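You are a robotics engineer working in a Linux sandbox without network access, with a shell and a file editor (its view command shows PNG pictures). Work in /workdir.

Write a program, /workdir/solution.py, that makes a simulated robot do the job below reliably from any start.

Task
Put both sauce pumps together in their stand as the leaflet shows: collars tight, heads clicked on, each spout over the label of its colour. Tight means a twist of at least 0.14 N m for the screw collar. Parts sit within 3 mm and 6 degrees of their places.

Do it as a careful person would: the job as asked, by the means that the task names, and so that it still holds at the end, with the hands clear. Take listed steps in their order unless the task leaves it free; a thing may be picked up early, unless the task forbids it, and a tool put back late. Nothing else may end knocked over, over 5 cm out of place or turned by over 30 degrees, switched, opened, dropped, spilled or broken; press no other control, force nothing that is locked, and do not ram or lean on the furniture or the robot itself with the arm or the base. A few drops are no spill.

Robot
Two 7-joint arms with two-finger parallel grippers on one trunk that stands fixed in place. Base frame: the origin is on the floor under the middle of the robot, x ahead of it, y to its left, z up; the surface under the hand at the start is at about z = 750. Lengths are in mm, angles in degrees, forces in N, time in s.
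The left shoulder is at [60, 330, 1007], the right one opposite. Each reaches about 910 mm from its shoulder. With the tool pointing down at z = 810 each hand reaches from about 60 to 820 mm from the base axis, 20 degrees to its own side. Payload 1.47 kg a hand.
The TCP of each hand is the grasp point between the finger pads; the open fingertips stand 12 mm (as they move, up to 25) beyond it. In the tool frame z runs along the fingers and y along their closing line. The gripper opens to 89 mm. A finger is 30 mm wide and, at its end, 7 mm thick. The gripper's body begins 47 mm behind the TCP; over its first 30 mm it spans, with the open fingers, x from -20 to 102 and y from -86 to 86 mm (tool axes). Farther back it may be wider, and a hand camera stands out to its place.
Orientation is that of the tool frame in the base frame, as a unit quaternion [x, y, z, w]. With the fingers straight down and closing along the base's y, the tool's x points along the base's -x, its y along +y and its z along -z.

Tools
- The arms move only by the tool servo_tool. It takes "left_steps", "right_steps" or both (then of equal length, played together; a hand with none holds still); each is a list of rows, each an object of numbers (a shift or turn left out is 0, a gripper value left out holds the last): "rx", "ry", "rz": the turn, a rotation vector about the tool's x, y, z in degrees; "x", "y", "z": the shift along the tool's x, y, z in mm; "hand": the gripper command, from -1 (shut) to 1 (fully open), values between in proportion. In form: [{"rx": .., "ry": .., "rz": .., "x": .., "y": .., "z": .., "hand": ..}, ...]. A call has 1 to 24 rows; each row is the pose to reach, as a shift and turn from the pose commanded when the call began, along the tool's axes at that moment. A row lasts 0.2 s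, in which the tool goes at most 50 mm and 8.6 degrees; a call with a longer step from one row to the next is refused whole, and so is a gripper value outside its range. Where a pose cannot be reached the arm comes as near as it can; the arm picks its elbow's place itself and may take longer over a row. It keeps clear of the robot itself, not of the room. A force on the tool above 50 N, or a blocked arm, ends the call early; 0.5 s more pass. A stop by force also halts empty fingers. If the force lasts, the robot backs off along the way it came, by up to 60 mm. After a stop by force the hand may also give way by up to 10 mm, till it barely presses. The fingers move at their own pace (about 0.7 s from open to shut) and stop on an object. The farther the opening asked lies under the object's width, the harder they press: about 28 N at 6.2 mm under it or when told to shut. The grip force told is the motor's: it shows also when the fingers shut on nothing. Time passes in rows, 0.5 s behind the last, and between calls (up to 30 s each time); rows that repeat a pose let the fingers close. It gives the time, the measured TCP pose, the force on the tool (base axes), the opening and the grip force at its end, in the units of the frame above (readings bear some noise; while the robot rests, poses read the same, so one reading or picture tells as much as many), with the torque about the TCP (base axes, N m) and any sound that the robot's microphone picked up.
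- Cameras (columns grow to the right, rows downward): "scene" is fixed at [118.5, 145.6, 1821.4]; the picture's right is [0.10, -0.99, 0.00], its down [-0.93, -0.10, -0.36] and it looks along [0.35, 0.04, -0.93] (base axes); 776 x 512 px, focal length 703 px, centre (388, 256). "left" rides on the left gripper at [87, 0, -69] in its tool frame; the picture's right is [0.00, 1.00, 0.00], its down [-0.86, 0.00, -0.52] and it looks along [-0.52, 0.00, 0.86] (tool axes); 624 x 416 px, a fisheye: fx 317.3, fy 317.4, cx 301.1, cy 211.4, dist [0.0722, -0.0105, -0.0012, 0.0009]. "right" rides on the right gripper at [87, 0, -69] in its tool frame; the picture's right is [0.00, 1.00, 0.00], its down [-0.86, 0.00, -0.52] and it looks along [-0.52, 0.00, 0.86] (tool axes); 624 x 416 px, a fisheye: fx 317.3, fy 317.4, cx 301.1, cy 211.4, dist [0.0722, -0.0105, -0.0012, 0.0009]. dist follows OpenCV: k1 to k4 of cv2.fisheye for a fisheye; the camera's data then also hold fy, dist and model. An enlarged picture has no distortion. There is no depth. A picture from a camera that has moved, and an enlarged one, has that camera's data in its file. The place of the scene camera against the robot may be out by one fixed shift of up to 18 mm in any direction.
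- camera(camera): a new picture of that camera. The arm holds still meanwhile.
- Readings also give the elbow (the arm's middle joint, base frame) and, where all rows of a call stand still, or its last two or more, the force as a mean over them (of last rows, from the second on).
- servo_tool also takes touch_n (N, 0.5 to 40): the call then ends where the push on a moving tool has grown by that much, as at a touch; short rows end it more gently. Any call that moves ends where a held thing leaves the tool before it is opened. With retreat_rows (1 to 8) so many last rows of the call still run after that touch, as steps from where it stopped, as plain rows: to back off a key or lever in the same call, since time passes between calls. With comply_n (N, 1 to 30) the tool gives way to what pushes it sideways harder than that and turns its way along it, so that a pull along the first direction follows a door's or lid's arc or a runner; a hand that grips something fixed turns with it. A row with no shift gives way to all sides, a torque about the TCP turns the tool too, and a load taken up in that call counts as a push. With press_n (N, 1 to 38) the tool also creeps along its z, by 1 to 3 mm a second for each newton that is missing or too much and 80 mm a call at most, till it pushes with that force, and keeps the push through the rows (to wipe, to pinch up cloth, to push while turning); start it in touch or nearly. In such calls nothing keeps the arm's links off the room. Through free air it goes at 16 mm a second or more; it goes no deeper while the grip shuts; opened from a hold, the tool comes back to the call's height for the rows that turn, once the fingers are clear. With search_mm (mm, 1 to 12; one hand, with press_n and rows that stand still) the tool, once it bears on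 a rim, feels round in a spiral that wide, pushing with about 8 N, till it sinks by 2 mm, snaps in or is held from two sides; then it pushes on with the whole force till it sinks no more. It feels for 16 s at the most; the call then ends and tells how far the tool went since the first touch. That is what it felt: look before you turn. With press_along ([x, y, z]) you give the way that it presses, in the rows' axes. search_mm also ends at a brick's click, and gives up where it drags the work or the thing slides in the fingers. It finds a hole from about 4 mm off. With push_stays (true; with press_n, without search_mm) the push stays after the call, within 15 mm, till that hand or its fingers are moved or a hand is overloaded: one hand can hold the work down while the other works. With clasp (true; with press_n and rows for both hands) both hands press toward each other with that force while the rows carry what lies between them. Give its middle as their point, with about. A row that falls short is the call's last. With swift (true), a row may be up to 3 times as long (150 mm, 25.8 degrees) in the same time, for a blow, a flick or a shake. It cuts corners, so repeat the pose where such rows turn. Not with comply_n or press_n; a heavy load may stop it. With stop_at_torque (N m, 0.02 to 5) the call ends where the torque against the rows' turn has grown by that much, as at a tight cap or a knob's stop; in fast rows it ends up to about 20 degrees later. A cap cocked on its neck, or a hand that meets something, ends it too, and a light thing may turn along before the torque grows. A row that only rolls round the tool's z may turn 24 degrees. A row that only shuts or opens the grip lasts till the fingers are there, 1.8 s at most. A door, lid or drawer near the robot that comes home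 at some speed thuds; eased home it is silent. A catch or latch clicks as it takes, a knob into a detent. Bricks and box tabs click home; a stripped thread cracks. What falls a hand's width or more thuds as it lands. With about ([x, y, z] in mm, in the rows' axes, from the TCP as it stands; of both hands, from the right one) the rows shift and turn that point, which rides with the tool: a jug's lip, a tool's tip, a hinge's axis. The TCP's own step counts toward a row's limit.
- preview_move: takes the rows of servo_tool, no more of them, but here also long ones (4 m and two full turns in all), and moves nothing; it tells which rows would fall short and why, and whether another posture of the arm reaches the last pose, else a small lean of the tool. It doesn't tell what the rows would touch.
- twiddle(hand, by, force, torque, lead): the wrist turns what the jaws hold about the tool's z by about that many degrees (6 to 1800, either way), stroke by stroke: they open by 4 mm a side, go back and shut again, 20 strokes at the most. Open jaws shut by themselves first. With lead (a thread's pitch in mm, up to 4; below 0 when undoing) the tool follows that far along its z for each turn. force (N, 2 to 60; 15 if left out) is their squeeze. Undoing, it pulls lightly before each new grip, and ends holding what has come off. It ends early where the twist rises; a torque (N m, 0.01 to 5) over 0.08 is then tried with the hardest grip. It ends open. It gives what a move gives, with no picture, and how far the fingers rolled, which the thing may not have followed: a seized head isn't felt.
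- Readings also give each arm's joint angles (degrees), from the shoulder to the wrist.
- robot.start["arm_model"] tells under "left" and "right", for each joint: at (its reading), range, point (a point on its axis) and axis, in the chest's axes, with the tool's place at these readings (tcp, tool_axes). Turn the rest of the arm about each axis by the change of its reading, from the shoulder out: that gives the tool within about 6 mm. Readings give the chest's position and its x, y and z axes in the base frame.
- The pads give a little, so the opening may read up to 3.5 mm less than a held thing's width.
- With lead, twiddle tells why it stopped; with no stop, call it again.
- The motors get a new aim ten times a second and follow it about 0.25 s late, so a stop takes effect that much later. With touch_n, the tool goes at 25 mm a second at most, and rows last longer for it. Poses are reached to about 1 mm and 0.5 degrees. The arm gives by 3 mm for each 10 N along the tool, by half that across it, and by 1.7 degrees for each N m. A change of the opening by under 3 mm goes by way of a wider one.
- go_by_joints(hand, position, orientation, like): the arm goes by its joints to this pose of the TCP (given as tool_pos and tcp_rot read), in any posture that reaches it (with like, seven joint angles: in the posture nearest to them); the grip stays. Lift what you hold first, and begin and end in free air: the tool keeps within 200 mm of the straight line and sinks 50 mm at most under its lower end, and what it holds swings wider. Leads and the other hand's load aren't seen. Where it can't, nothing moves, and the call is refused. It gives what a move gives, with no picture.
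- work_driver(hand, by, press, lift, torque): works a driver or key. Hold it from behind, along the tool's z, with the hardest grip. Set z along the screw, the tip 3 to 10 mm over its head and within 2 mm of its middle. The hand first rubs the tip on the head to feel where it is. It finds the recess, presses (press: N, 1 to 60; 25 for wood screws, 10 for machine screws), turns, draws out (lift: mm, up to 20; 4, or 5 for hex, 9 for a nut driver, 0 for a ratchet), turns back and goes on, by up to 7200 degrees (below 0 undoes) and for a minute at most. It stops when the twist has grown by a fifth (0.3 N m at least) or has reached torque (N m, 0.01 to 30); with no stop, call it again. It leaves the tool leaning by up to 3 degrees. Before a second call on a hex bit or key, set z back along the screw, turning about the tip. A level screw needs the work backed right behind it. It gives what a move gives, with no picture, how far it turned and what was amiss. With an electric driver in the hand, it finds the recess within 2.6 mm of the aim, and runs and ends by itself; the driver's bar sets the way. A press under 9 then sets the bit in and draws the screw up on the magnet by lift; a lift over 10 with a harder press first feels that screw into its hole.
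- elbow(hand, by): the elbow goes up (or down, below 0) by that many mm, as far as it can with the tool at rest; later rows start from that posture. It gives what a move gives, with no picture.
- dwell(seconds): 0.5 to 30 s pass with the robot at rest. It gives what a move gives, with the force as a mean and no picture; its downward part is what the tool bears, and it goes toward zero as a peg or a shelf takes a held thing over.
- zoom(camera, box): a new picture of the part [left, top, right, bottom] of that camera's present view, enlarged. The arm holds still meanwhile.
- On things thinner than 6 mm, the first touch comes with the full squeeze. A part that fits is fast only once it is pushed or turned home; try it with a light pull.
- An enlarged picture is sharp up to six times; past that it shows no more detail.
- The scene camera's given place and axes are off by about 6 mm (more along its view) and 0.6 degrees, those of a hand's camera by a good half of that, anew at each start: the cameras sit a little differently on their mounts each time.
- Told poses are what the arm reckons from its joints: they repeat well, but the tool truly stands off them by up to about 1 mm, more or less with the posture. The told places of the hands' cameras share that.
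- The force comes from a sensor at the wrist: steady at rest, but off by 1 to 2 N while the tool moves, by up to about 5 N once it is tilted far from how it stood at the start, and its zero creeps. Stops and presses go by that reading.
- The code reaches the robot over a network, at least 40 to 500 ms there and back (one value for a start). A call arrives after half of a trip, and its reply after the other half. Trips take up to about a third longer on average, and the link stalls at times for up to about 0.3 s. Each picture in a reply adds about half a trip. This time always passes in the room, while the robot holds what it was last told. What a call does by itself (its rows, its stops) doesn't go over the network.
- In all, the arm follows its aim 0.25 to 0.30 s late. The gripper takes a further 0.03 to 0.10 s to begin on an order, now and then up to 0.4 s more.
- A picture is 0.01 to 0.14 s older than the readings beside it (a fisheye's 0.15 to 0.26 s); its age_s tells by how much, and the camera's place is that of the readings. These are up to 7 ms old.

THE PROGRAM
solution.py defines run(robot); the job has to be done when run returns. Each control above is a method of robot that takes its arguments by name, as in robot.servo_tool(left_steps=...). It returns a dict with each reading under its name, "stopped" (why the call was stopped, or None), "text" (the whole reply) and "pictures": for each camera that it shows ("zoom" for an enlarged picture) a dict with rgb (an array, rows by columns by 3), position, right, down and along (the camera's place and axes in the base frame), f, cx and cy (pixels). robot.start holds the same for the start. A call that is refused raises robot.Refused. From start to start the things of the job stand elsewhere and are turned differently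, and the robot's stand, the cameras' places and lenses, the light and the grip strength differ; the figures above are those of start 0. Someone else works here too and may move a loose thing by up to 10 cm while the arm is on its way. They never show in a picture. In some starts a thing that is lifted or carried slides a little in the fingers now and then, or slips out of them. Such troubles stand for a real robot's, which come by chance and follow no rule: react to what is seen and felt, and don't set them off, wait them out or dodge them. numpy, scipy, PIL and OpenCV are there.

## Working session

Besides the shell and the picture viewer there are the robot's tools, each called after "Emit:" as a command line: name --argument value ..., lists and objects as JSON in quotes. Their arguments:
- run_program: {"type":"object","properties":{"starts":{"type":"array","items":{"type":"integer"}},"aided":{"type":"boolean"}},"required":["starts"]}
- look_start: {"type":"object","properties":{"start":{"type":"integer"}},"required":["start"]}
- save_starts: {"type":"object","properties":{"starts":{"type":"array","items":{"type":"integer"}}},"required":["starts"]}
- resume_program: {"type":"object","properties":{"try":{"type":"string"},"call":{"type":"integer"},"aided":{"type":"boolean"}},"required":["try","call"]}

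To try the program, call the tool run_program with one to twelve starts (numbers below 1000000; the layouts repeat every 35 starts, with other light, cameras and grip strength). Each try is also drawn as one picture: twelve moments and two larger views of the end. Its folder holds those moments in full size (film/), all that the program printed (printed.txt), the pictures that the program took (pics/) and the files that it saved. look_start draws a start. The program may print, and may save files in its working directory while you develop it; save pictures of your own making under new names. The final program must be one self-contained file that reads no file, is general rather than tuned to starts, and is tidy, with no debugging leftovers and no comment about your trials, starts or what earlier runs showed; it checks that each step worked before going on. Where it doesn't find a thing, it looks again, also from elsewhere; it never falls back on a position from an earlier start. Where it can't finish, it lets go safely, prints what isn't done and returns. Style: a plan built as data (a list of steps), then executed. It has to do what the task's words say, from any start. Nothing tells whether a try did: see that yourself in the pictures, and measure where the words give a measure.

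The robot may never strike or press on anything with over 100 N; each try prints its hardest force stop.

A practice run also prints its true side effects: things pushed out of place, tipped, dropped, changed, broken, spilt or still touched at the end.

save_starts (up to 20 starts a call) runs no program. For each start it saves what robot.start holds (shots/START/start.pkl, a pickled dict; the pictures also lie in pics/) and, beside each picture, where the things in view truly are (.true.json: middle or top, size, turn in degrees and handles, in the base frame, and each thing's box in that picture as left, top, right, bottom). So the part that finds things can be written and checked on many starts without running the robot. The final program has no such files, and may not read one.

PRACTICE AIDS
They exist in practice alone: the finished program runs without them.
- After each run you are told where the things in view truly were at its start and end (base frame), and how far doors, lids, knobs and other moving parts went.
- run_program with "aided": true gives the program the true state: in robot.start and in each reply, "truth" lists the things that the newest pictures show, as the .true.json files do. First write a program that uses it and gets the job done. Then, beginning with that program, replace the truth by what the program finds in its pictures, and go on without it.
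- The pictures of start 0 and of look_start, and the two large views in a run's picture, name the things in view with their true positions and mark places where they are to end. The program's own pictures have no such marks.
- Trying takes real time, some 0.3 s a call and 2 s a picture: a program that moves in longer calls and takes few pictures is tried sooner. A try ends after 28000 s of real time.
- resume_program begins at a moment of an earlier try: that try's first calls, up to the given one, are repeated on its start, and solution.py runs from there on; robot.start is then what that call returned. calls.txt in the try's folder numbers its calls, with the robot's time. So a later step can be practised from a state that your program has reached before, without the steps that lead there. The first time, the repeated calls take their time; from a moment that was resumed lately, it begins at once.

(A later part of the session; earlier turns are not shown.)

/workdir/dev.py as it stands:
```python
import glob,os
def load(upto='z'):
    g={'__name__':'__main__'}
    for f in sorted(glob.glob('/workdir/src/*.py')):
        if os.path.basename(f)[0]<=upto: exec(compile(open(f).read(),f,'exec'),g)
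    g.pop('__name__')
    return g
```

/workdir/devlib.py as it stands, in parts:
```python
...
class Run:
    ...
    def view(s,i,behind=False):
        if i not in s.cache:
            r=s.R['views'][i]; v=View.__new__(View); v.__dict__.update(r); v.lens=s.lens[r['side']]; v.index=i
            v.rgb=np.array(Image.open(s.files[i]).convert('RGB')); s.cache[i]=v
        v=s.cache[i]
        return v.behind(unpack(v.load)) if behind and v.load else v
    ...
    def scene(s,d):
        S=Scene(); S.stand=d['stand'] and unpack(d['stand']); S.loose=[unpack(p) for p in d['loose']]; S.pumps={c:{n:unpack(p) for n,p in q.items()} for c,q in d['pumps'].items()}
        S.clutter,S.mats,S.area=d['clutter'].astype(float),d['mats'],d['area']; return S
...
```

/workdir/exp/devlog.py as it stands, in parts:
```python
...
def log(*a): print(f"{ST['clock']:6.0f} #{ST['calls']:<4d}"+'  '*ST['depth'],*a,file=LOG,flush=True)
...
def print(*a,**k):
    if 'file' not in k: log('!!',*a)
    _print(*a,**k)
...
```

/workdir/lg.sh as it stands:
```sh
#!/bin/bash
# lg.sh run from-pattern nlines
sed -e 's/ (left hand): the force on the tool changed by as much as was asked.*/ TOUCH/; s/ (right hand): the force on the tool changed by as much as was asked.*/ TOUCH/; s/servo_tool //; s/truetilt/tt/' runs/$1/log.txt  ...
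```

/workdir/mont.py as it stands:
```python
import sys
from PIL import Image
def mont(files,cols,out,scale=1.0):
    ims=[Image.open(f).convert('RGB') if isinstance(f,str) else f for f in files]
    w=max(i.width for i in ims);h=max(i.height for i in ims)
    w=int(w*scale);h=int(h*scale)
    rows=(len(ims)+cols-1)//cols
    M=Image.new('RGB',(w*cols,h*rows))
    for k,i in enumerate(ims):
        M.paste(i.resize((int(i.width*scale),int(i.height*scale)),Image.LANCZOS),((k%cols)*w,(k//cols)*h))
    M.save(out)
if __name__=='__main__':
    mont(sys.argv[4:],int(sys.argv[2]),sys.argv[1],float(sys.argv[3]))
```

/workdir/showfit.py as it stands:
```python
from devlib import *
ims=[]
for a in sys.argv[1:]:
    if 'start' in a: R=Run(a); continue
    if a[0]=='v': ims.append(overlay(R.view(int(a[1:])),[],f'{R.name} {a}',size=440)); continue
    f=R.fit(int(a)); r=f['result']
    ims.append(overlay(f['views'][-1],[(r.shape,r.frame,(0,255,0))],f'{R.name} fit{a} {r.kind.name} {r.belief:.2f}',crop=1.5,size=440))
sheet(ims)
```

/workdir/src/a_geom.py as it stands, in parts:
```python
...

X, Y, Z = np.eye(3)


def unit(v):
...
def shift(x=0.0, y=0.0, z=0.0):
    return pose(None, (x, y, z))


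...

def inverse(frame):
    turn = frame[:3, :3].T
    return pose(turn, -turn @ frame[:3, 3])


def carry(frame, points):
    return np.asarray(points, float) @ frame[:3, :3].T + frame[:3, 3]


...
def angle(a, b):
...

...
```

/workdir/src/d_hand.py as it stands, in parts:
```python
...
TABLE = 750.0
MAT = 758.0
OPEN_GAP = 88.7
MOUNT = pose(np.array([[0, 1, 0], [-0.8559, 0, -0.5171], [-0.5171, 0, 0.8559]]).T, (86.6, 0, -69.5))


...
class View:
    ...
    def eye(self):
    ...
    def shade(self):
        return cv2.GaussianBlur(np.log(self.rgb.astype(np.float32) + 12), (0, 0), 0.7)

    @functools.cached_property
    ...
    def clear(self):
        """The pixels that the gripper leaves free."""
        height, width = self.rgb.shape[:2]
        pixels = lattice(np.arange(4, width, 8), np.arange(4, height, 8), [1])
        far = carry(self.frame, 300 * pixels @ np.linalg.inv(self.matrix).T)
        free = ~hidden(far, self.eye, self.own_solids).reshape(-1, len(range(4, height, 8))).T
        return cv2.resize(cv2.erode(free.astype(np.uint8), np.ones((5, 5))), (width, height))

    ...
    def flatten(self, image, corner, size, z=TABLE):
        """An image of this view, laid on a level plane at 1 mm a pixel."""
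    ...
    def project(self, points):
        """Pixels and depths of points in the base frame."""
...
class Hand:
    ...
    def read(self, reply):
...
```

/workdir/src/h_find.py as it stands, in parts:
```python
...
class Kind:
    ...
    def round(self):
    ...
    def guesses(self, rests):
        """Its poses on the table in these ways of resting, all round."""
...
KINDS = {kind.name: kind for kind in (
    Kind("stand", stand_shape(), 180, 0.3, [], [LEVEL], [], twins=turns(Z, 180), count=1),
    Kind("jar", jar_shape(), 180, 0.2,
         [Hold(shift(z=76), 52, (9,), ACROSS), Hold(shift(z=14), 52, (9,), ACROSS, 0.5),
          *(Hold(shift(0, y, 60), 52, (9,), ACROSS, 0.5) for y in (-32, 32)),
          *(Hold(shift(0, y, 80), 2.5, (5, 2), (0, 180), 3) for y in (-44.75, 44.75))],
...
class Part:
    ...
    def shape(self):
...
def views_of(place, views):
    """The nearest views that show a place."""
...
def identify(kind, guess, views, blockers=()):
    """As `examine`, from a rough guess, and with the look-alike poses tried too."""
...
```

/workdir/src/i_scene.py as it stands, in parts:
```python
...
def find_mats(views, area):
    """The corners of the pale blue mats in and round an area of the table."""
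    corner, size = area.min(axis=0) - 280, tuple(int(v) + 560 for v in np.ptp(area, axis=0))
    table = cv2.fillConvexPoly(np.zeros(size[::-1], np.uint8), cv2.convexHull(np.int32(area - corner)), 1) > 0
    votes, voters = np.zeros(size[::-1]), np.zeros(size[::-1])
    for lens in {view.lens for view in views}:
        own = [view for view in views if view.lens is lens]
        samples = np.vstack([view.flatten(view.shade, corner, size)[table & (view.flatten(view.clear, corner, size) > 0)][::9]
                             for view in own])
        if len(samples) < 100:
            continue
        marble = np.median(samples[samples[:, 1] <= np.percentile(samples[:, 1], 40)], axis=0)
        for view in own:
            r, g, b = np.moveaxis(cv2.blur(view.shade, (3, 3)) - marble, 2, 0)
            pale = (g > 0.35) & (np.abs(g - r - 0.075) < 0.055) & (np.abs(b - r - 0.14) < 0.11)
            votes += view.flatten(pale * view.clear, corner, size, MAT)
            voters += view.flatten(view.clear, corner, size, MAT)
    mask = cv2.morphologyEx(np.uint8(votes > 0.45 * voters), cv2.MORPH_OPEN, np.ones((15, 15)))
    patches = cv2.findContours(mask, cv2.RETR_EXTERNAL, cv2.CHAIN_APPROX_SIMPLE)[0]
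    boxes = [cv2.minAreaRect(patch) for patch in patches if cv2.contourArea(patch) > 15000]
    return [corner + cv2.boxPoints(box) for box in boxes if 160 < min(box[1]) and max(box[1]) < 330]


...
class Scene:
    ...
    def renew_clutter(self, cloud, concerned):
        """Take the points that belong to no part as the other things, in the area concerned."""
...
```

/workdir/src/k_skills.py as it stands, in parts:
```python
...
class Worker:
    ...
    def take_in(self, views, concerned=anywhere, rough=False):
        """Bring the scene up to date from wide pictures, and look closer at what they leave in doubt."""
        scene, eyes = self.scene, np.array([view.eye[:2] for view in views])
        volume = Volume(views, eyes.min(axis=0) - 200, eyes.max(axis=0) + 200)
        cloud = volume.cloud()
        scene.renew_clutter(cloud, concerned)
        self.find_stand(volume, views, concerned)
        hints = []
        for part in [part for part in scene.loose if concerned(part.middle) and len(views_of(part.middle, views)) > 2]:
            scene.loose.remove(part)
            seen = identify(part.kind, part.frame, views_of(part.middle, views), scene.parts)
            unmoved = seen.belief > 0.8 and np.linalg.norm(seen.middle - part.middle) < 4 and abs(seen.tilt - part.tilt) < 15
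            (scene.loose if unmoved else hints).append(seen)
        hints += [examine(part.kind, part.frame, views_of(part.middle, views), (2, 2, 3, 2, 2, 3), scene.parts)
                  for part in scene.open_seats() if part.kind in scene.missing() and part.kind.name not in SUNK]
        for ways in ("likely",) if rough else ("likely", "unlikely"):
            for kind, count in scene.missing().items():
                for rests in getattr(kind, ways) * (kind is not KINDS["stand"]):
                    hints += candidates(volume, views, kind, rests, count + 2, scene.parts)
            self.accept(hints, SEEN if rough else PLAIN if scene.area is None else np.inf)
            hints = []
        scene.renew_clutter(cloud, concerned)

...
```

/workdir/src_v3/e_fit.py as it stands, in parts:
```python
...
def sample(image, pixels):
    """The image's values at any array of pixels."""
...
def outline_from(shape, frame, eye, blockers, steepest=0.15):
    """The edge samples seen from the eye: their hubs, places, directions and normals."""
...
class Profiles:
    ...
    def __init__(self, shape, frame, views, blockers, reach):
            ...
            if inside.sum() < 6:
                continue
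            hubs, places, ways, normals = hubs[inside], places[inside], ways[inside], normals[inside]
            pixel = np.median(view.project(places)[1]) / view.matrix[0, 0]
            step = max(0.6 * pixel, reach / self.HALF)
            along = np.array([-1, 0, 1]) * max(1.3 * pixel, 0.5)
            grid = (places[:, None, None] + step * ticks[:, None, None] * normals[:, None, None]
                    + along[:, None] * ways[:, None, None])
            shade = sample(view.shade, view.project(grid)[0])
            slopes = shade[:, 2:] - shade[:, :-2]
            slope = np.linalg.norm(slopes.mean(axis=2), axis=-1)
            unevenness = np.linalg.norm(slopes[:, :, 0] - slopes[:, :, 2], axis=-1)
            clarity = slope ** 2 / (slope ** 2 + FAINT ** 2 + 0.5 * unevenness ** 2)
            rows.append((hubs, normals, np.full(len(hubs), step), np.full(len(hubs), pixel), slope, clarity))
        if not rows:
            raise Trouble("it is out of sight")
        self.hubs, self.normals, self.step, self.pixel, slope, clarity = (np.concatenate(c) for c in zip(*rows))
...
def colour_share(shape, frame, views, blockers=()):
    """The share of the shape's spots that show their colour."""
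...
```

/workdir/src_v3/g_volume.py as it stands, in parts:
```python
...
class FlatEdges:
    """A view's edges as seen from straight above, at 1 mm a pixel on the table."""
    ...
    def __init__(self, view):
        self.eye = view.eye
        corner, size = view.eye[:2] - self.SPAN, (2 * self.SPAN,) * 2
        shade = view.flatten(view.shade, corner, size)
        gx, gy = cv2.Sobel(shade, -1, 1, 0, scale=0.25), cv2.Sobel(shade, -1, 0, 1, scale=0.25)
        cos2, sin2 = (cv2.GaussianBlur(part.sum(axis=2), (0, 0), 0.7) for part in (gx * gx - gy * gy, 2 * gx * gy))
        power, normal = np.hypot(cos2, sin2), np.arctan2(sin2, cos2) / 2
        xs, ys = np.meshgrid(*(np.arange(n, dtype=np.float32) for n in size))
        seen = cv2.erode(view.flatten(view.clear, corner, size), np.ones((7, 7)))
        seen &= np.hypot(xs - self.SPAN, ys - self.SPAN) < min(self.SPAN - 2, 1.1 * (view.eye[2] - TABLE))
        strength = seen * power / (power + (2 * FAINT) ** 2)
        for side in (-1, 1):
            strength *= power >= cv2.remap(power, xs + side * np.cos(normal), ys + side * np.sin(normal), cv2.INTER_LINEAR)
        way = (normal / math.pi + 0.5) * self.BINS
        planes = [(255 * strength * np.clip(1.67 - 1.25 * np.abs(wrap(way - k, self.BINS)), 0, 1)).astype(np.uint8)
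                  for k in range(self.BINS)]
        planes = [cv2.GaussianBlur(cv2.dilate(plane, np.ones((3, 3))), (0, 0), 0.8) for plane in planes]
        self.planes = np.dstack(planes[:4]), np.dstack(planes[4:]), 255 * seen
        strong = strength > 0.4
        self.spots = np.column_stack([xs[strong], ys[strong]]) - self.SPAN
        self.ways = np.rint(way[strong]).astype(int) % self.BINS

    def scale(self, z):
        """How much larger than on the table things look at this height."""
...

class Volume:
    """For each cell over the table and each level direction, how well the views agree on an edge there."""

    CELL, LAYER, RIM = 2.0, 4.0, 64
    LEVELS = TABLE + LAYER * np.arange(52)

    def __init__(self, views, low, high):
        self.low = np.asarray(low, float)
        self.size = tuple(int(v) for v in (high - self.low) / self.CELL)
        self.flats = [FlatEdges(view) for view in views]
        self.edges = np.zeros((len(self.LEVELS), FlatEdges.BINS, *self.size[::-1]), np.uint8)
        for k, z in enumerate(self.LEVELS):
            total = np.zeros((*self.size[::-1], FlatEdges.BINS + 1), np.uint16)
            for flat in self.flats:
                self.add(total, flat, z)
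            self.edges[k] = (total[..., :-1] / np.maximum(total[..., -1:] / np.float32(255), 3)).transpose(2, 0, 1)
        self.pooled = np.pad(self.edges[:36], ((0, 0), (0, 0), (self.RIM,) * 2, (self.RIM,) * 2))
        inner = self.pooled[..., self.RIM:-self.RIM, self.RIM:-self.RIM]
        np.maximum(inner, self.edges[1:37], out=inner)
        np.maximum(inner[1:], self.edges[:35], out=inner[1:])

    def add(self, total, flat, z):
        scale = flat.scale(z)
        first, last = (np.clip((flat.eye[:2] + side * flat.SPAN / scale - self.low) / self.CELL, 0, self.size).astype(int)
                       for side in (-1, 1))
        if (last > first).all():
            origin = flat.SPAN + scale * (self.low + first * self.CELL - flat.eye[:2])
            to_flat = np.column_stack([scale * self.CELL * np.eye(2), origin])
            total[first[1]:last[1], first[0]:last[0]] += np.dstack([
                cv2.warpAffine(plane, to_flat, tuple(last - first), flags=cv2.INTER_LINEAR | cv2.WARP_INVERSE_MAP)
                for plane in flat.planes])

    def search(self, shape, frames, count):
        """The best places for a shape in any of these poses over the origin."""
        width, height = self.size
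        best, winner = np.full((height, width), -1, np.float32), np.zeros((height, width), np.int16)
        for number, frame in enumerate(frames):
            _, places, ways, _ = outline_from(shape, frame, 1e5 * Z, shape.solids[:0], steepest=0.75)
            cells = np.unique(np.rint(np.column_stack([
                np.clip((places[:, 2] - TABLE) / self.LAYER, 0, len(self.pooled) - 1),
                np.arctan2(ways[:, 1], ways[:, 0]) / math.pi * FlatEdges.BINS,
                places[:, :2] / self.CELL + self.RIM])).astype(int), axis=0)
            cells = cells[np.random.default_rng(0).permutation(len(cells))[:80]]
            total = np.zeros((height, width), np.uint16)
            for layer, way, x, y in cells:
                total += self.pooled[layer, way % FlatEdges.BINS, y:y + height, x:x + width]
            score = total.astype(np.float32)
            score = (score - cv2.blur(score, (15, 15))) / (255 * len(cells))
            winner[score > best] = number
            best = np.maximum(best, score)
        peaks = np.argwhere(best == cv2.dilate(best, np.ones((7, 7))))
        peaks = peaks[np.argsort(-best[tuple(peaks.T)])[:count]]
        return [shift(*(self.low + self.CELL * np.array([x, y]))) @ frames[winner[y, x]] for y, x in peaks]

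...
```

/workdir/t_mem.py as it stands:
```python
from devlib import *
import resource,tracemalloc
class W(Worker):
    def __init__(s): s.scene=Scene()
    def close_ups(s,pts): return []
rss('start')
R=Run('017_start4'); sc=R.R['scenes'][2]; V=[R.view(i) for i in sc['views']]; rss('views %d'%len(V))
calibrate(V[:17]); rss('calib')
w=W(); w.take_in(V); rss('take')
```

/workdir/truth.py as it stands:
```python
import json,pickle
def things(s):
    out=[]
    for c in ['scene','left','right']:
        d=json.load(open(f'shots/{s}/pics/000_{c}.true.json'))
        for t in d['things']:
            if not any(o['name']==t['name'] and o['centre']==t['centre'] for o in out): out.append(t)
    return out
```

View /workdir/v/a.png

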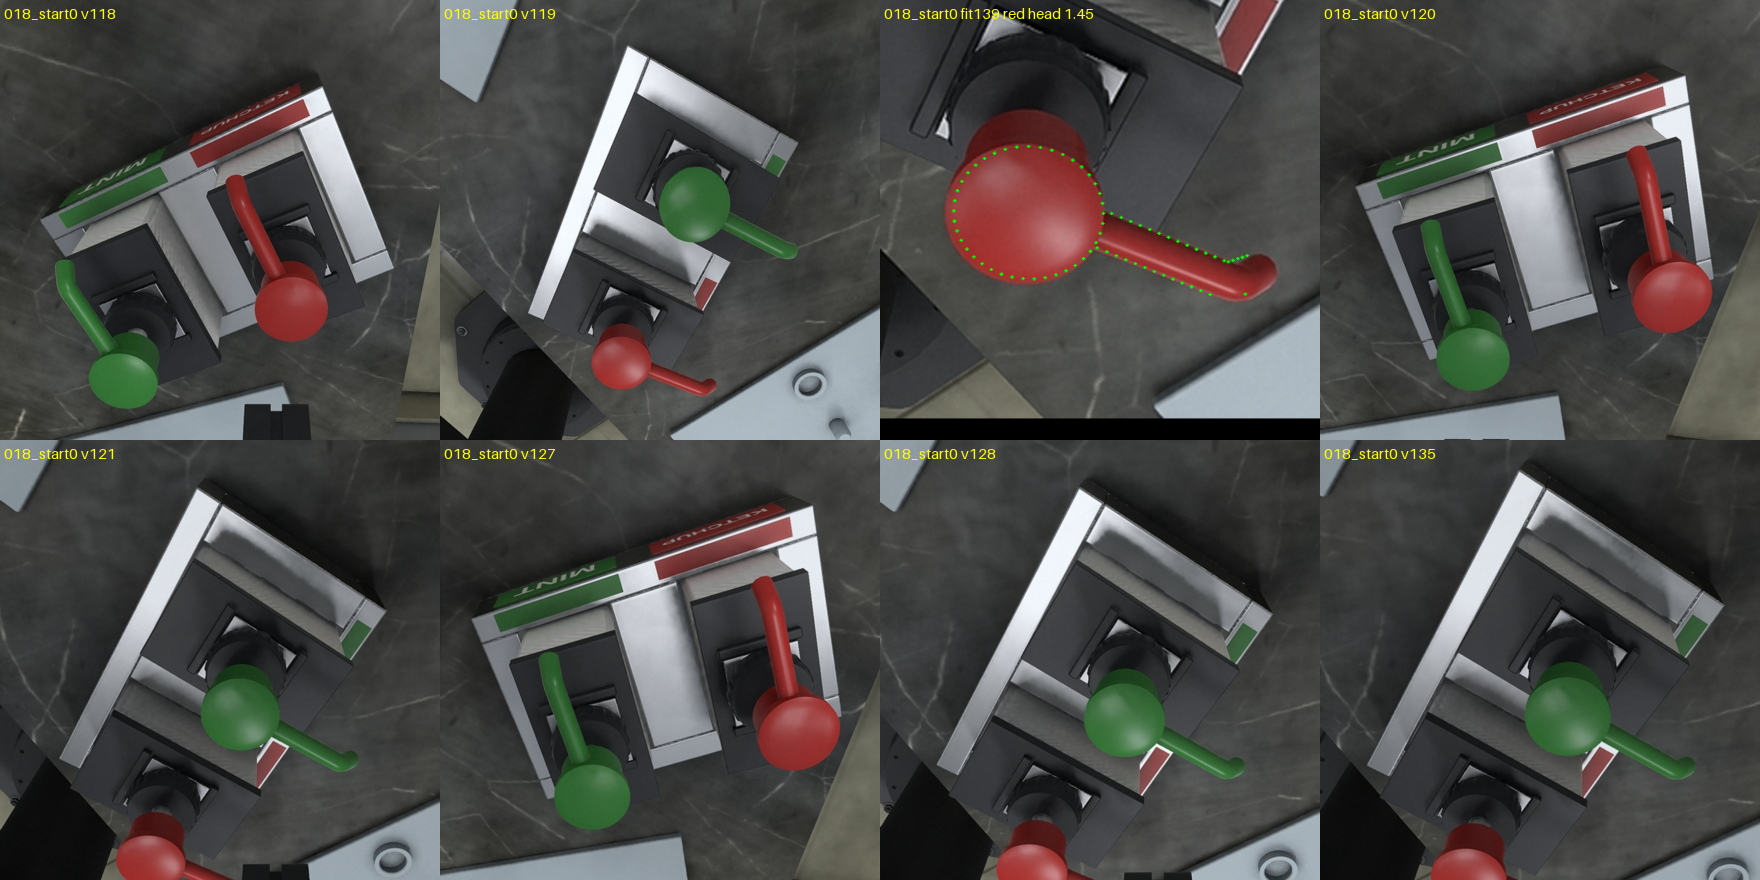

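```bash
cd /workdir && python3 - <<'EOF'
from devlib import *
R=Run('018_start0'); print([round(float(np.linalg.det(s['scene']['stand'][1][:3,:3])),4) for s in R.R['states'][-8:]])
EOF
./lg.sh 018_start2 "== find" 4; ./lg.sh 018_start2 "== fit the jar of the green" 45; ./lg.sh 018_start18 "== find" 14;  ./lg.sh 018_start18 "== fit the plunger of the green" 12; python3 showfit.py 018_start1 12 14 018_start18 v20 v21
```

```text
[1.0, 1.0, 1.0, 1.0, 0.9994, 0.9977, 0.9907, 0.9282]
 0 #0 == find the stand and the parts
 64 #34 scene0 10 views: bal:2.5 lid:2.5 lid:2.3 rh:2.3 plu:1.9 spr:1.6 col:1.8(t16) plu:1.8(t95) bar:1.0(t86) missing {'stand': 1, 'jar': 2, 'barrel': 1, 'ball': 1, 'spring': 1, 'collar': 1, 'gr
 163 #65 fit0 v19 closer barrel b=2.45 at [590.3 -63.3 811.6] tilt 0 err [ 0.3 -0.3 0.6] tt 0
 179 #71 fit1 v21 closer spring b=3.32 at [646.5 55.5 780.5] tilt 0 err [ 0.5 -0.5 -0.5] tt 0
 226 #77 fit2 v23 closer barrel b=0.49 at [704.9 568.3 807.8] tilt 5 err [114.9 631.3 -3.2] tt 0
 482 #164 == fit the jar of the green pump
 482 #164 pick jar [533.7 -37.1 780.3] t91 cost 14.5 left tilt 46 yaw 178 tip [ 7.8 -44.8 80.7] w2.5
 493 #170 fit15 v48 jar b=1.24 d=[-0.2 0.6 -0.1] r=[-0.6 -0.6 -0.3] tilt 91.2 err [-127.4 -286.5 -21.8] tt 0
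 502 #173 fit16 v49 jar b=0.91 d=[-0.3 0. 0. ] r=[ 0.1 -0.2 -0. ] tilt 91.4 err [-127.7 -286.5 -21.8] tt 0
 502 #173 !! While trying to fit the jar of the green pump: the jar is not where it was thought to be.
 507 #175 look_round [533.6 -36.5 780.2]
 570 #200 fit17 v56 closer jar b=1.13 at [632.8 158.2 773.4] tilt 91 err [-28.2 -91.8 -28.6] tt 0
 584 #206 fit18 v58 closer jar b=0.92 at [533. -34.7 782.5] tilt 85 err [-128. -284.7 -19.5] tt 0
 584 #206 scene3 5 views: lid:2.6 bal:2.4 lid:2.3 rh:2.3 gh:2.4 col:2.0 plu:2.0 plu:1.9(t95) bar:2.1(t87) bal:2.3 spr:2.1 col:1.8(t14) bar:1.5 spr:1.4 missing {'jar': 1}
 584 #206 !! While trying to fit the jar of the green pump: no jar is in sight that can be taken.
 739 #268 fit19 v77 closer jar b=2.62 at [729.8 575.5 799.5] tilt 8 err [ 0.8 -0.5 -0.5] tt 8
 739 #268 scene4 17 views: lid:2.6 bal:2.1 lid:2.6 rh:2.4 gh:2.3 col:2.0 plu:1.9 plu:1.9(t95) bar:1.4(t88) bal:2.5 spr:1.6 col:1.5(t14) bar:1.4 spr:1.4 jar:2.6(t8) missing {}
 739 #268 pick jar [729.8 575.5 799.5] t8 cost 3.5 left tilt 12 yaw 40 tip [ -0. -34.3 51.3] w52.0
 748 #272 fit20 v78 jar b=2.48 d=[-0.7 -0.4 -1. ] r=[ 0.4 -0.3 -0.1] tilt 7.6 err [ 0.1 -0.9 -1.5] tt 8
 755 #275 fit21 v79 jar b=2.30 d=[-0.1 -0.2 0.3] r=[-0.3 0. -0. ] tilt 7.9 err [ 0. -1.1 -1.2] tt 8
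 765 #279 gap 52.1 sq 24.4
 765 #279 insert jar green [649.6 158.8 758. ]
 770 #281 . [761.3 407.3 960.8] F [ 1.3 0.6 -1.4] gap 0.0 ['heard: thud', 'stopped in row 9 : the held thing left the tool']
 770 #281 !! While trying to fit the jar of the green pump: the jar slipped out of the fingers.
 774 #283 look_round [761.3 407.3 960.8]
 820 #305 fit22 v86 closer jar b=0.49 at [651.4 163.6 805.9] tilt 0 err [ -9.6 -86.4 3.9] tt 0
 839 #311 fit23 v88 closer jar b=0.26 at [904.7 306.5 798.6] tilt 5 err [ 120.7 -112.5 16.6] tt 93
 860 #317 fit24 v90 closer jar b=2.86 at [784.4 418.6 781. ] tilt 93 err [ 0.4 -0.4 -1. ] tt 93
 860 #317 scene5 5 views: bal:2.1 lid:2.6 rh:2.4 gh:2.3 col:2.0 plu:1.9 plu:1.9(t95) bar:1.4(t88) bal:2.5 spr:1.6 col:1.5(t14) bar:1.4 spr:1.4 lid:2.9 jar:2.9(t93) missing {}
 860 #317 !! While trying to fit the jar of the green pump: no jar is in sight that can be taken.
 984 #372 scene6 17 views: bal:2.1 lid:2.4 rh:2.4 gh:2.4 col:2.2 plu:2.0 plu:1.8(t95) bar:1.5(t88) bal:2.2 spr:1.9 col:1.7(t13) bar:1.2 spr:1.5 lid:2.8 jar:3.4(t93) missing {}
 984 #372 !! While trying to fit the jar of the green pump: no jar is in sight that can be taken.
 1109 #424 scene7 17 views: bal:2.2 lid:2.5 rh:2.5 gh:2.5 col:2.1 plu:2.0 plu:1.9(t95) bar:1.5(t88) bal:2.2 spr:1.7 col:1.8(t13) bar:1.4 spr:1.7 lid:2.6 jar:3.3(t93) missing {}
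 1109 #424 !! While trying to fit the jar of the green pump: no jar is in sight that can be taken.
 1125 #426 !! Not done: fit the jar of the green pump; fit the lid of the red pump; fit the lid of the green pump; fit the barrel of the red pump; fit the barrel of the green pump; fit the ball of t
 0 #0 == find the stand and the parts
 62 #34 scene0 10 views: jar:2.7 gh:2.3 col:2.3 lid:2.5(t7) col:2.2 bal:2.1 lid:2.1 spr:2.0 rh:2.0 bar:1.9 spr:1.9 plu:1.4 bal:1.4 missing {'jar': 1, 'barrel': 1, 'plunger': 1}
 165 #62 fit0 v18 closer ball b=1.46 at [333.7 237.7 756.7] tilt 0 err [ 1.7 0.7 -0.3] tt 0
 216 #69 fit1 v20 closer plunger b=0.54 at [ 609.9 -167.7 788.2] tilt 0 err [-10.1 1.3 2.2] tt 26
 235 #76 fit2 v22 closer plunger b=0.33 at [754.4 412.4 762.8] tilt 100 err [134.4 581.4 -23.2] tt 26
 253 #82 fit3 v24 closer plunger b=0.47 at [486.9 -18. 784.7] tilt 18 err [-133.1 151. -1.3] tt 26
 253 #82 scene1 17 views: jar:2.5 col:2.4 rh:2.4 jar:2.6(t6) gh:2.2 lid:2.5(t7) bal:2.1 col:2.0 lid:2.0 bar:1.9 bar:1.8 spr:1.8 plu:1.6 spr:1.5 bal:1.5 missing {'plunger': 1}
 354 #122 fit4 v36 closer plunger b=0.46 at [ 609.7 -168.3 787.9] tilt 1 err [-10.3 0.7 1.9] tt 26
 371 #130 fit5 v38 closer plunger b=0.45 at [480.4 -15.9 790.8] tilt 0 err [-139.6 153.1 4.8] tt 26
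 392 #136 fit6 v40 closer plunger b=0.66 at [ 482. -207.6 787.5] tilt 17 err [-67. 18.4 -4.5] tt 0
 406 #142 fit7 v42 closer plunger b=0.42 at [486.3 -18.2 783.9] tilt 17 err [-133.7 150.8 -2.1] tt 26
 406 #142 scene2 27 views: jar:2.5 col:2.4 rh:2.4 jar:3.0(t6) gh:2.5 lid:2.2(t7) bal:2.1 col:2.1 lid:2.0 bar:1.9 bar:1.9 spr:1.9 plu:1.6 spr:1.5 bal:1.7 missing {'plunger': 1}
 406 #142 == fit the jar of the red pump
 406 #142 pick jar [448.5 425.3 801.1] t0 cost 0.4 left tilt 0 yaw 62 tip [-0. -0. 67.] w52.0
 425 #147 fit8 v43 jar b=3.03 d=[-0.7 -0.8 -0.3] r=[-0.1 -0.3 -0. ] tilt 0.2 err [-0.2 0.4 -1.2] tt 0
 1145 #462 == fit the plunger of the green pump
 1145 #462 !! While trying to fit the plunger of the green pump: no plunger is in sight that can be taken.
 1262 #514 fit86 v114 closer plunger b=0.49 at [ 610. -167.5 787.7] tilt 0 err [-10. 1.5 1.7] tt 26
 1276 #520 fit87 v116 closer plunger b=0.63 at [ 568.4 -224.6 755.7] tilt 96 err [-51.6 -55.6 -30.3] tt 26
 1276 #520 scene3 14 views: col:2.1 rh:2.3 gh:2.5 col:2.0 missing {'plunger': 1}
 1388 #567 fit88 v131 closer plunger b=0.54 at [ 609.9 -167.4 787.6] tilt 0 err [-10.1 1.6 1.6] tt 26
 1414 #577 fit89 v133 closer plunger b=0.36 at [847.4 491.1 759.4] tilt 94 err [ 377.4 300.1 -111.6] tt 1
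 1414 #577 scene4 27 views: col:2.1 rh:2.3 gh:2.3 col:1.9 missing {'plunger': 1}
 1414 #577 !! While trying to fit the plunger of the green pump: no plunger is in sight that can be taken.
 1543 #632 fit90 v150 closer plunger b=0.57 at [ 610. -167.8 788.1] tilt 0 err [-10. 1.2 2.1] tt 26
 1556 #638 fit91 v152 closer plunger b=0.57 at [ 568.4 -225.7 753.1] tilt 91 err [-51.6 -56.7 -32.9] tt 26
 1574 #644 fit92 v154 closer plunger b=0.49 at [ 610. -167.8 787.2] tilt 0 err [-10. 1.2 1.2] tt 26
 1574 #644 scene5 15 views: col:2.4 rh:2.4 gh:2.4 col:1.8 missing {'plunger': 1}
```

View /workdir/v/a.png

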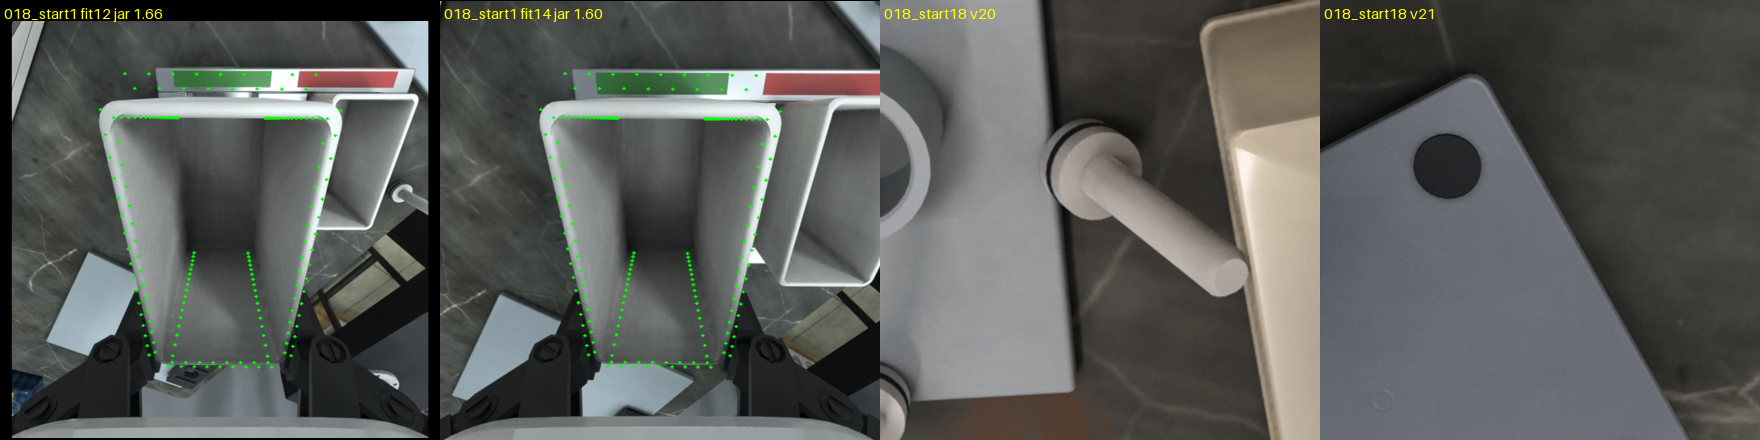

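```bash
cd /workdir && python3 - <<'EOF'
def sub(f,a,b,n=1):
    s=open(f).read(); assert s.count(a)>=1,(f,a); open(f,'w').write(s.replace(a,b) if n==0 else s.replace(a,b,n))
def cut(f,start,end,new):
    s=open(f).read(); i=s.index(start); j=s.index(end,i) if end else len(s); open(f,'w').write(s[:i]+new+s[j:])
cut('src/a_geom.py','def inverse(frame):','def carry(','')
sub('src/a_geom.py','X, Y, Z = np.eye(3)\n','X, Y, Z = np.eye(3)\ninverse = np.linalg.inv\n')
for f in ('src/d_hand.py','src/f_calib.py'): sub(f,'np.linalg.inv(','inverse(',0)
sub('src/d_hand.py','''        return cv2.GaussianBlur(np.log(self.rgb.astype(np.float32) + 12), (0, 0), 0.7)
''','''        """The logarithm of the brightness, in steps of SHADE."""
        return (cv2.GaussianBlur(np.log(self.rgb.astype(np.float32) + 12), (0, 0), 0.7) / SHADE).astype(np.uint16)
''')
sub('src/d_hand.py','OPEN_GAP = 88.7\n','OPEN_GAP = 88.7\nSHADE = np.float32(1e-4)\n')
sub('src/e_fit.py','shade = sample(view.shade, view.project(grid)[0])','shade = SHADE * sample(view.shade, view.project(grid)[0])')
sub('src/i_scene.py','marble = np.median(samples[samples[:, 1] <= np.percentile(samples[:, 1], 40)], axis=0)','marble = np.median(samples[samples[:, 1] <= np.percentile(samples[:, 1], 40)], axis=0)')
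sub('src/i_scene.py','np.moveaxis(cv2.blur(view.shade, (3, 3)) - marble, 2, 0)','np.moveaxis(SHADE * (cv2.blur(view.shade, (3, 3)) - marble), 2, 0)')
sub('src/g_volume.py','shade = view.flatten(view.shade, corner, size)','shade = SHADE * view.flatten(view.shade, corner, size)')
cut('src/g_volume.py','class Volume:','    def add(','''class Volume:
    """For each cell over the table and each level direction, how well the views agree on an edge there.

    Its cloud holds the points above the mats that the views place at one height and at no other.
    """

    CELL, LAYER, RIM, KEPT = 2.0, 4.0, 32, 31
    LEVELS = TABLE + LAYER * np.arange(52)

    def __init__(self, views):
        eyes = np.array([view.eye[:2] for view in views])
        self.low = eyes.min(axis=0) - 230
        self.size = tuple(int(v) for v in (np.ptp(eyes, axis=0) + 460) / self.CELL)
        self.edges = np.zeros((self.KEPT, FlatEdges.BINS, *self.size[::-1]), np.uint8)
        flats = [FlatEdges(view) for view in views]
        supports = [np.zeros((len(flat.spots), len(self.LEVELS)), np.uint8) for flat in flats]
        for k, z in enumerate(self.LEVELS):
            total = np.zeros((*self.size[::-1], FlatEdges.BINS + 1), np.uint16)
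            for flat in flats:
                self.add(total, flat, z)
            level = (total[..., :-1] / np.maximum(total[..., -1:] / np.float32(255), 3)).astype(np.uint8)
            for flat, support in zip(flats, supports):
                cells = np.rint((flat.eye[:2] + flat.spots / flat.scale(z) - self.low) / self.CELL).astype(int)
                x, y = np.clip(cells, 0, np.array(self.size) - 1).T
                support[:, k] = level[y, x, flat.ways]
            near = self.edges[max(0, k - 1):k + 2]
            np.maximum(near, np.ascontiguousarray(level.transpose(2, 0, 1)), out=near)
        self.cloud = self.condense(flats, supports)

''')
cut('src/g_volume.py','    def search(',None,'''    def condense(self, flats, supports):
        votes, layers = [], np.arange(len(self.LEVELS))
        for flat, support in zip(flats, supports):
            best = support.argmax(axis=1)
            rival = np.where(np.abs(layers - best[:, None]) > 4, support, 0).max(axis=1)
            sure = (support.max(axis=1) > np.maximum(90, rival + 15.0)) & (best > 3)
            heights = self.LEVELS[best[sure], None]
            points = np.hstack([flat.eye[:2] + flat.spots[sure] / flat.scale(heights), heights])
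            votes.append(np.unique(np.rint(points / self.LAYER), axis=0))
        cells, count = np.unique(np.vstack(votes), axis=0, return_counts=True)
        points = cells[count >= 2] * self.LAYER
        tree = spatial.KDTree(points)
        clusters = csgraph.connected_components(tree.sparse_distance_matrix(tree, 9), directed=False)[1]
        return points[np.bincount(clusters)[clusters] >= np.maximum(6, (points[:, 2] - MAT) / 4)]

    def search(self, shape, frames, count):
        """The best places for a shape in any of these poses over the origin."""
        rim = math.ceil(shape.radius / self.CELL) + 1
        width, height = np.array(self.size) - 2 * rim
        best, winner = np.full((height, width), -1, np.float32), np.zeros((height, width), np.int16)
        for number, frame in enumerate(frames):
            _, places, ways, _ = outline_from(shape, frame, 1e5 * Z, shape.solids[:0], steepest=0.75)
            cells = np.unique(np.rint(np.column_stack([
                np.clip((places[:, 2] - TABLE) / self.LAYER, 0, self.KEPT - 1),
                np.arctan2(ways[:, 1], ways[:, 0]) / math.pi * FlatEdges.BINS,
                places[:, :2] / self.CELL + rim])).astype(int), axis=0)
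            cells = cells[np.random.default_rng(0).permutation(len(cells))[:80]]
            total = np.zeros((height, width), np.uint16)
            for layer, way, x, y in cells:
                total += self.edges[layer, way % FlatEdges.BINS, y:y + height, x:x + width]
            score = total.astype(np.float32)
            score = (score - cv2.blur(score, (15, 15))) / (255 * len(cells))
            winner[score > best] = number
            best = np.maximum(best, score)
        peaks = np.argwhere(best == cv2.dilate(best, np.ones((7, 7))))
        peaks = peaks[np.argsort(-best[tuple(peaks.T)])[:count]]
        return [shift(*(self.low + self.CELL * (np.array([x, y]) + rim))) @ frames[winner[y, x]] for y, x in peaks]
''')
sub('src/g_volume.py','CELL, LAYER, RIM, KEPT = 2.0, 4.0, 32, 31','CELL, LAYER, KEPT = 2.0, 4.0, 31')
sub('src/k_skills.py','''        scene, eyes = self.scene, np.array([view.eye[:2] for view in views])
        volume = Volume(views, eyes.min(axis=0) - 200, eyes.max(axis=0) + 200)
        cloud = volume.cloud()
        scene.renew_clutter(cloud, concerned)
''','''        scene, volume = self.scene, Volume(views)
        scene.renew_clutter(volume.cloud, concerned)
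''')
sub('src/k_skills.py','''            hints = []
        scene.renew_clutter(cloud, concerned)''','''            hints = []
        scene.renew_clutter(volume.cloud, concerned)''')
EOF
python3 t_mem.py; cat > t_lean.py <<'EOF'
from devlib import *
R=Run('018_start18'); sc=R.R['scenes'][1]; V=[R.view(i) for i in sc['views']]; S=R.scene(sc)
vol=Volume(V); k=KINDS['plunger']; c=np.array([620,-169,786.])
for rests in k.likely+k.unlikely:
    G=[Part(k,f) for f in vol.search(k.shape,k.guesses(rests),60)]
    for i,g in enumerate(G):
        if np.linalg.norm(g.middle-c)<35:
            near=views_of(g.middle,V); p=identify(k,g.frame,near,S.parts)
            print([round(angle(r[:3,2],Z)) for r in rests],'rank',i,g.middle-c,g.frame[:3,2],'col',round(colour_share(k.shape,g.frame,near),2),'->',round(p.belief,2),p.middle-c,round(p.tilt))
EOF
python3 t_lean.py
```

```text
start peak 99 now 100 MB 0.5 s
views 29 peak 149 now 150 MB 0.9 s
calib peak 373 now 308 MB 7.4 s
take peak 553 now 392 MB 56.6 s
[0] rank 3 [-9.04  1.67  2.  ] [0. 0. 1.] col 0.72 -> 0.84 [-9.59  0.08  1.93] 2
[92] rank 25 [-15.04 -10.33 -22.62] [ 0.06 -1.   -0.03] col 0.31 -> 0.29 [-14.83 -10.98 -24.76] 95
[92] rank 47 [-13.04  17.67 -22.62] [-0.02  1.   -0.03] col 0.33 -> 0.24 [-14.1   18.03 -25.61] 92
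[15, 30] rank 4 [-7.04 -4.33  3.04] [ 0.09 -0.24  0.97] col 0.56 -> 0.96 [-7.5  -2.6   1.95] 10
[15, 30] rank 13 [-21.04   9.67   1.69] [-0.39  0.31  0.87] col 0.67 -> 0.49 [-20.41   9.54   2.17] 30
[45, 60, 75] rank 15 [ 2.96 15.67 -1.95] [0.47 0.53 0.71] col 0.27 -> 0.25 [ 2.15 14.95 -0.57] 42
[45, 60, 75] rank 16 [-17.04  17.67  -1.95] [-0.31  0.64  0.71] col 0.49 -> 0.3 [-17.95  17.86  -1.97] 47
[45, 60, 75] rank 18 [ -3.04 -16.33  -1.95] [ 0.24 -0.67  0.71] col 0.26 -> 0.18 [ -3.31 -16.36  -2.19] 44
[45, 60, 75] rank 37 [-15.04 -16.33  -1.95] [-0.23 -0.67  0.71] col 0.43 -> 0.23 [-13.98 -16.2   -0.51] 46
[45, 60, 75] rank 45 [-23.04 -12.33  -1.95] [-0.53 -0.47  0.71] col 0.7 -> 0.42 [-23.18 -12.51  -0.09] 47
[105, 120] rank 27 [-19.04  15.67 -18.89] [ 0.97  0.   -0.26] col 0.33 -> 0.25 [-20.46  15.92 -18.02] 105
[180] rank 13 [10.96  5.67  2.  ] [ 0. -0. -1.] col 0.49 -> 0.46 [7.85 5.19 3.44] 176
[180] rank 22 [-25.04  11.67   2.  ] [ 0. -0. -1.] col 0.64 -> 0.26 [-23.63  13.24   0.71] 179
[180] rank 27 [-3.04 23.67  2.  ] [ 0. -0. -1.] col 0.0 -> 0.03 [-8.46 22.37  2.24] 0
[180] rank 39 [24.96 19.67  2.  ] [ 0. -0. -1.] col 0.2 -> 0.08 [20.27 24.29 -1.65] 0
[180] rank 48 [10.96 -4.33  2.  ] [ 0. -0. -1.] col 0.39 -> 0.27 [10.11 -3.75 -1.26] 178
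```

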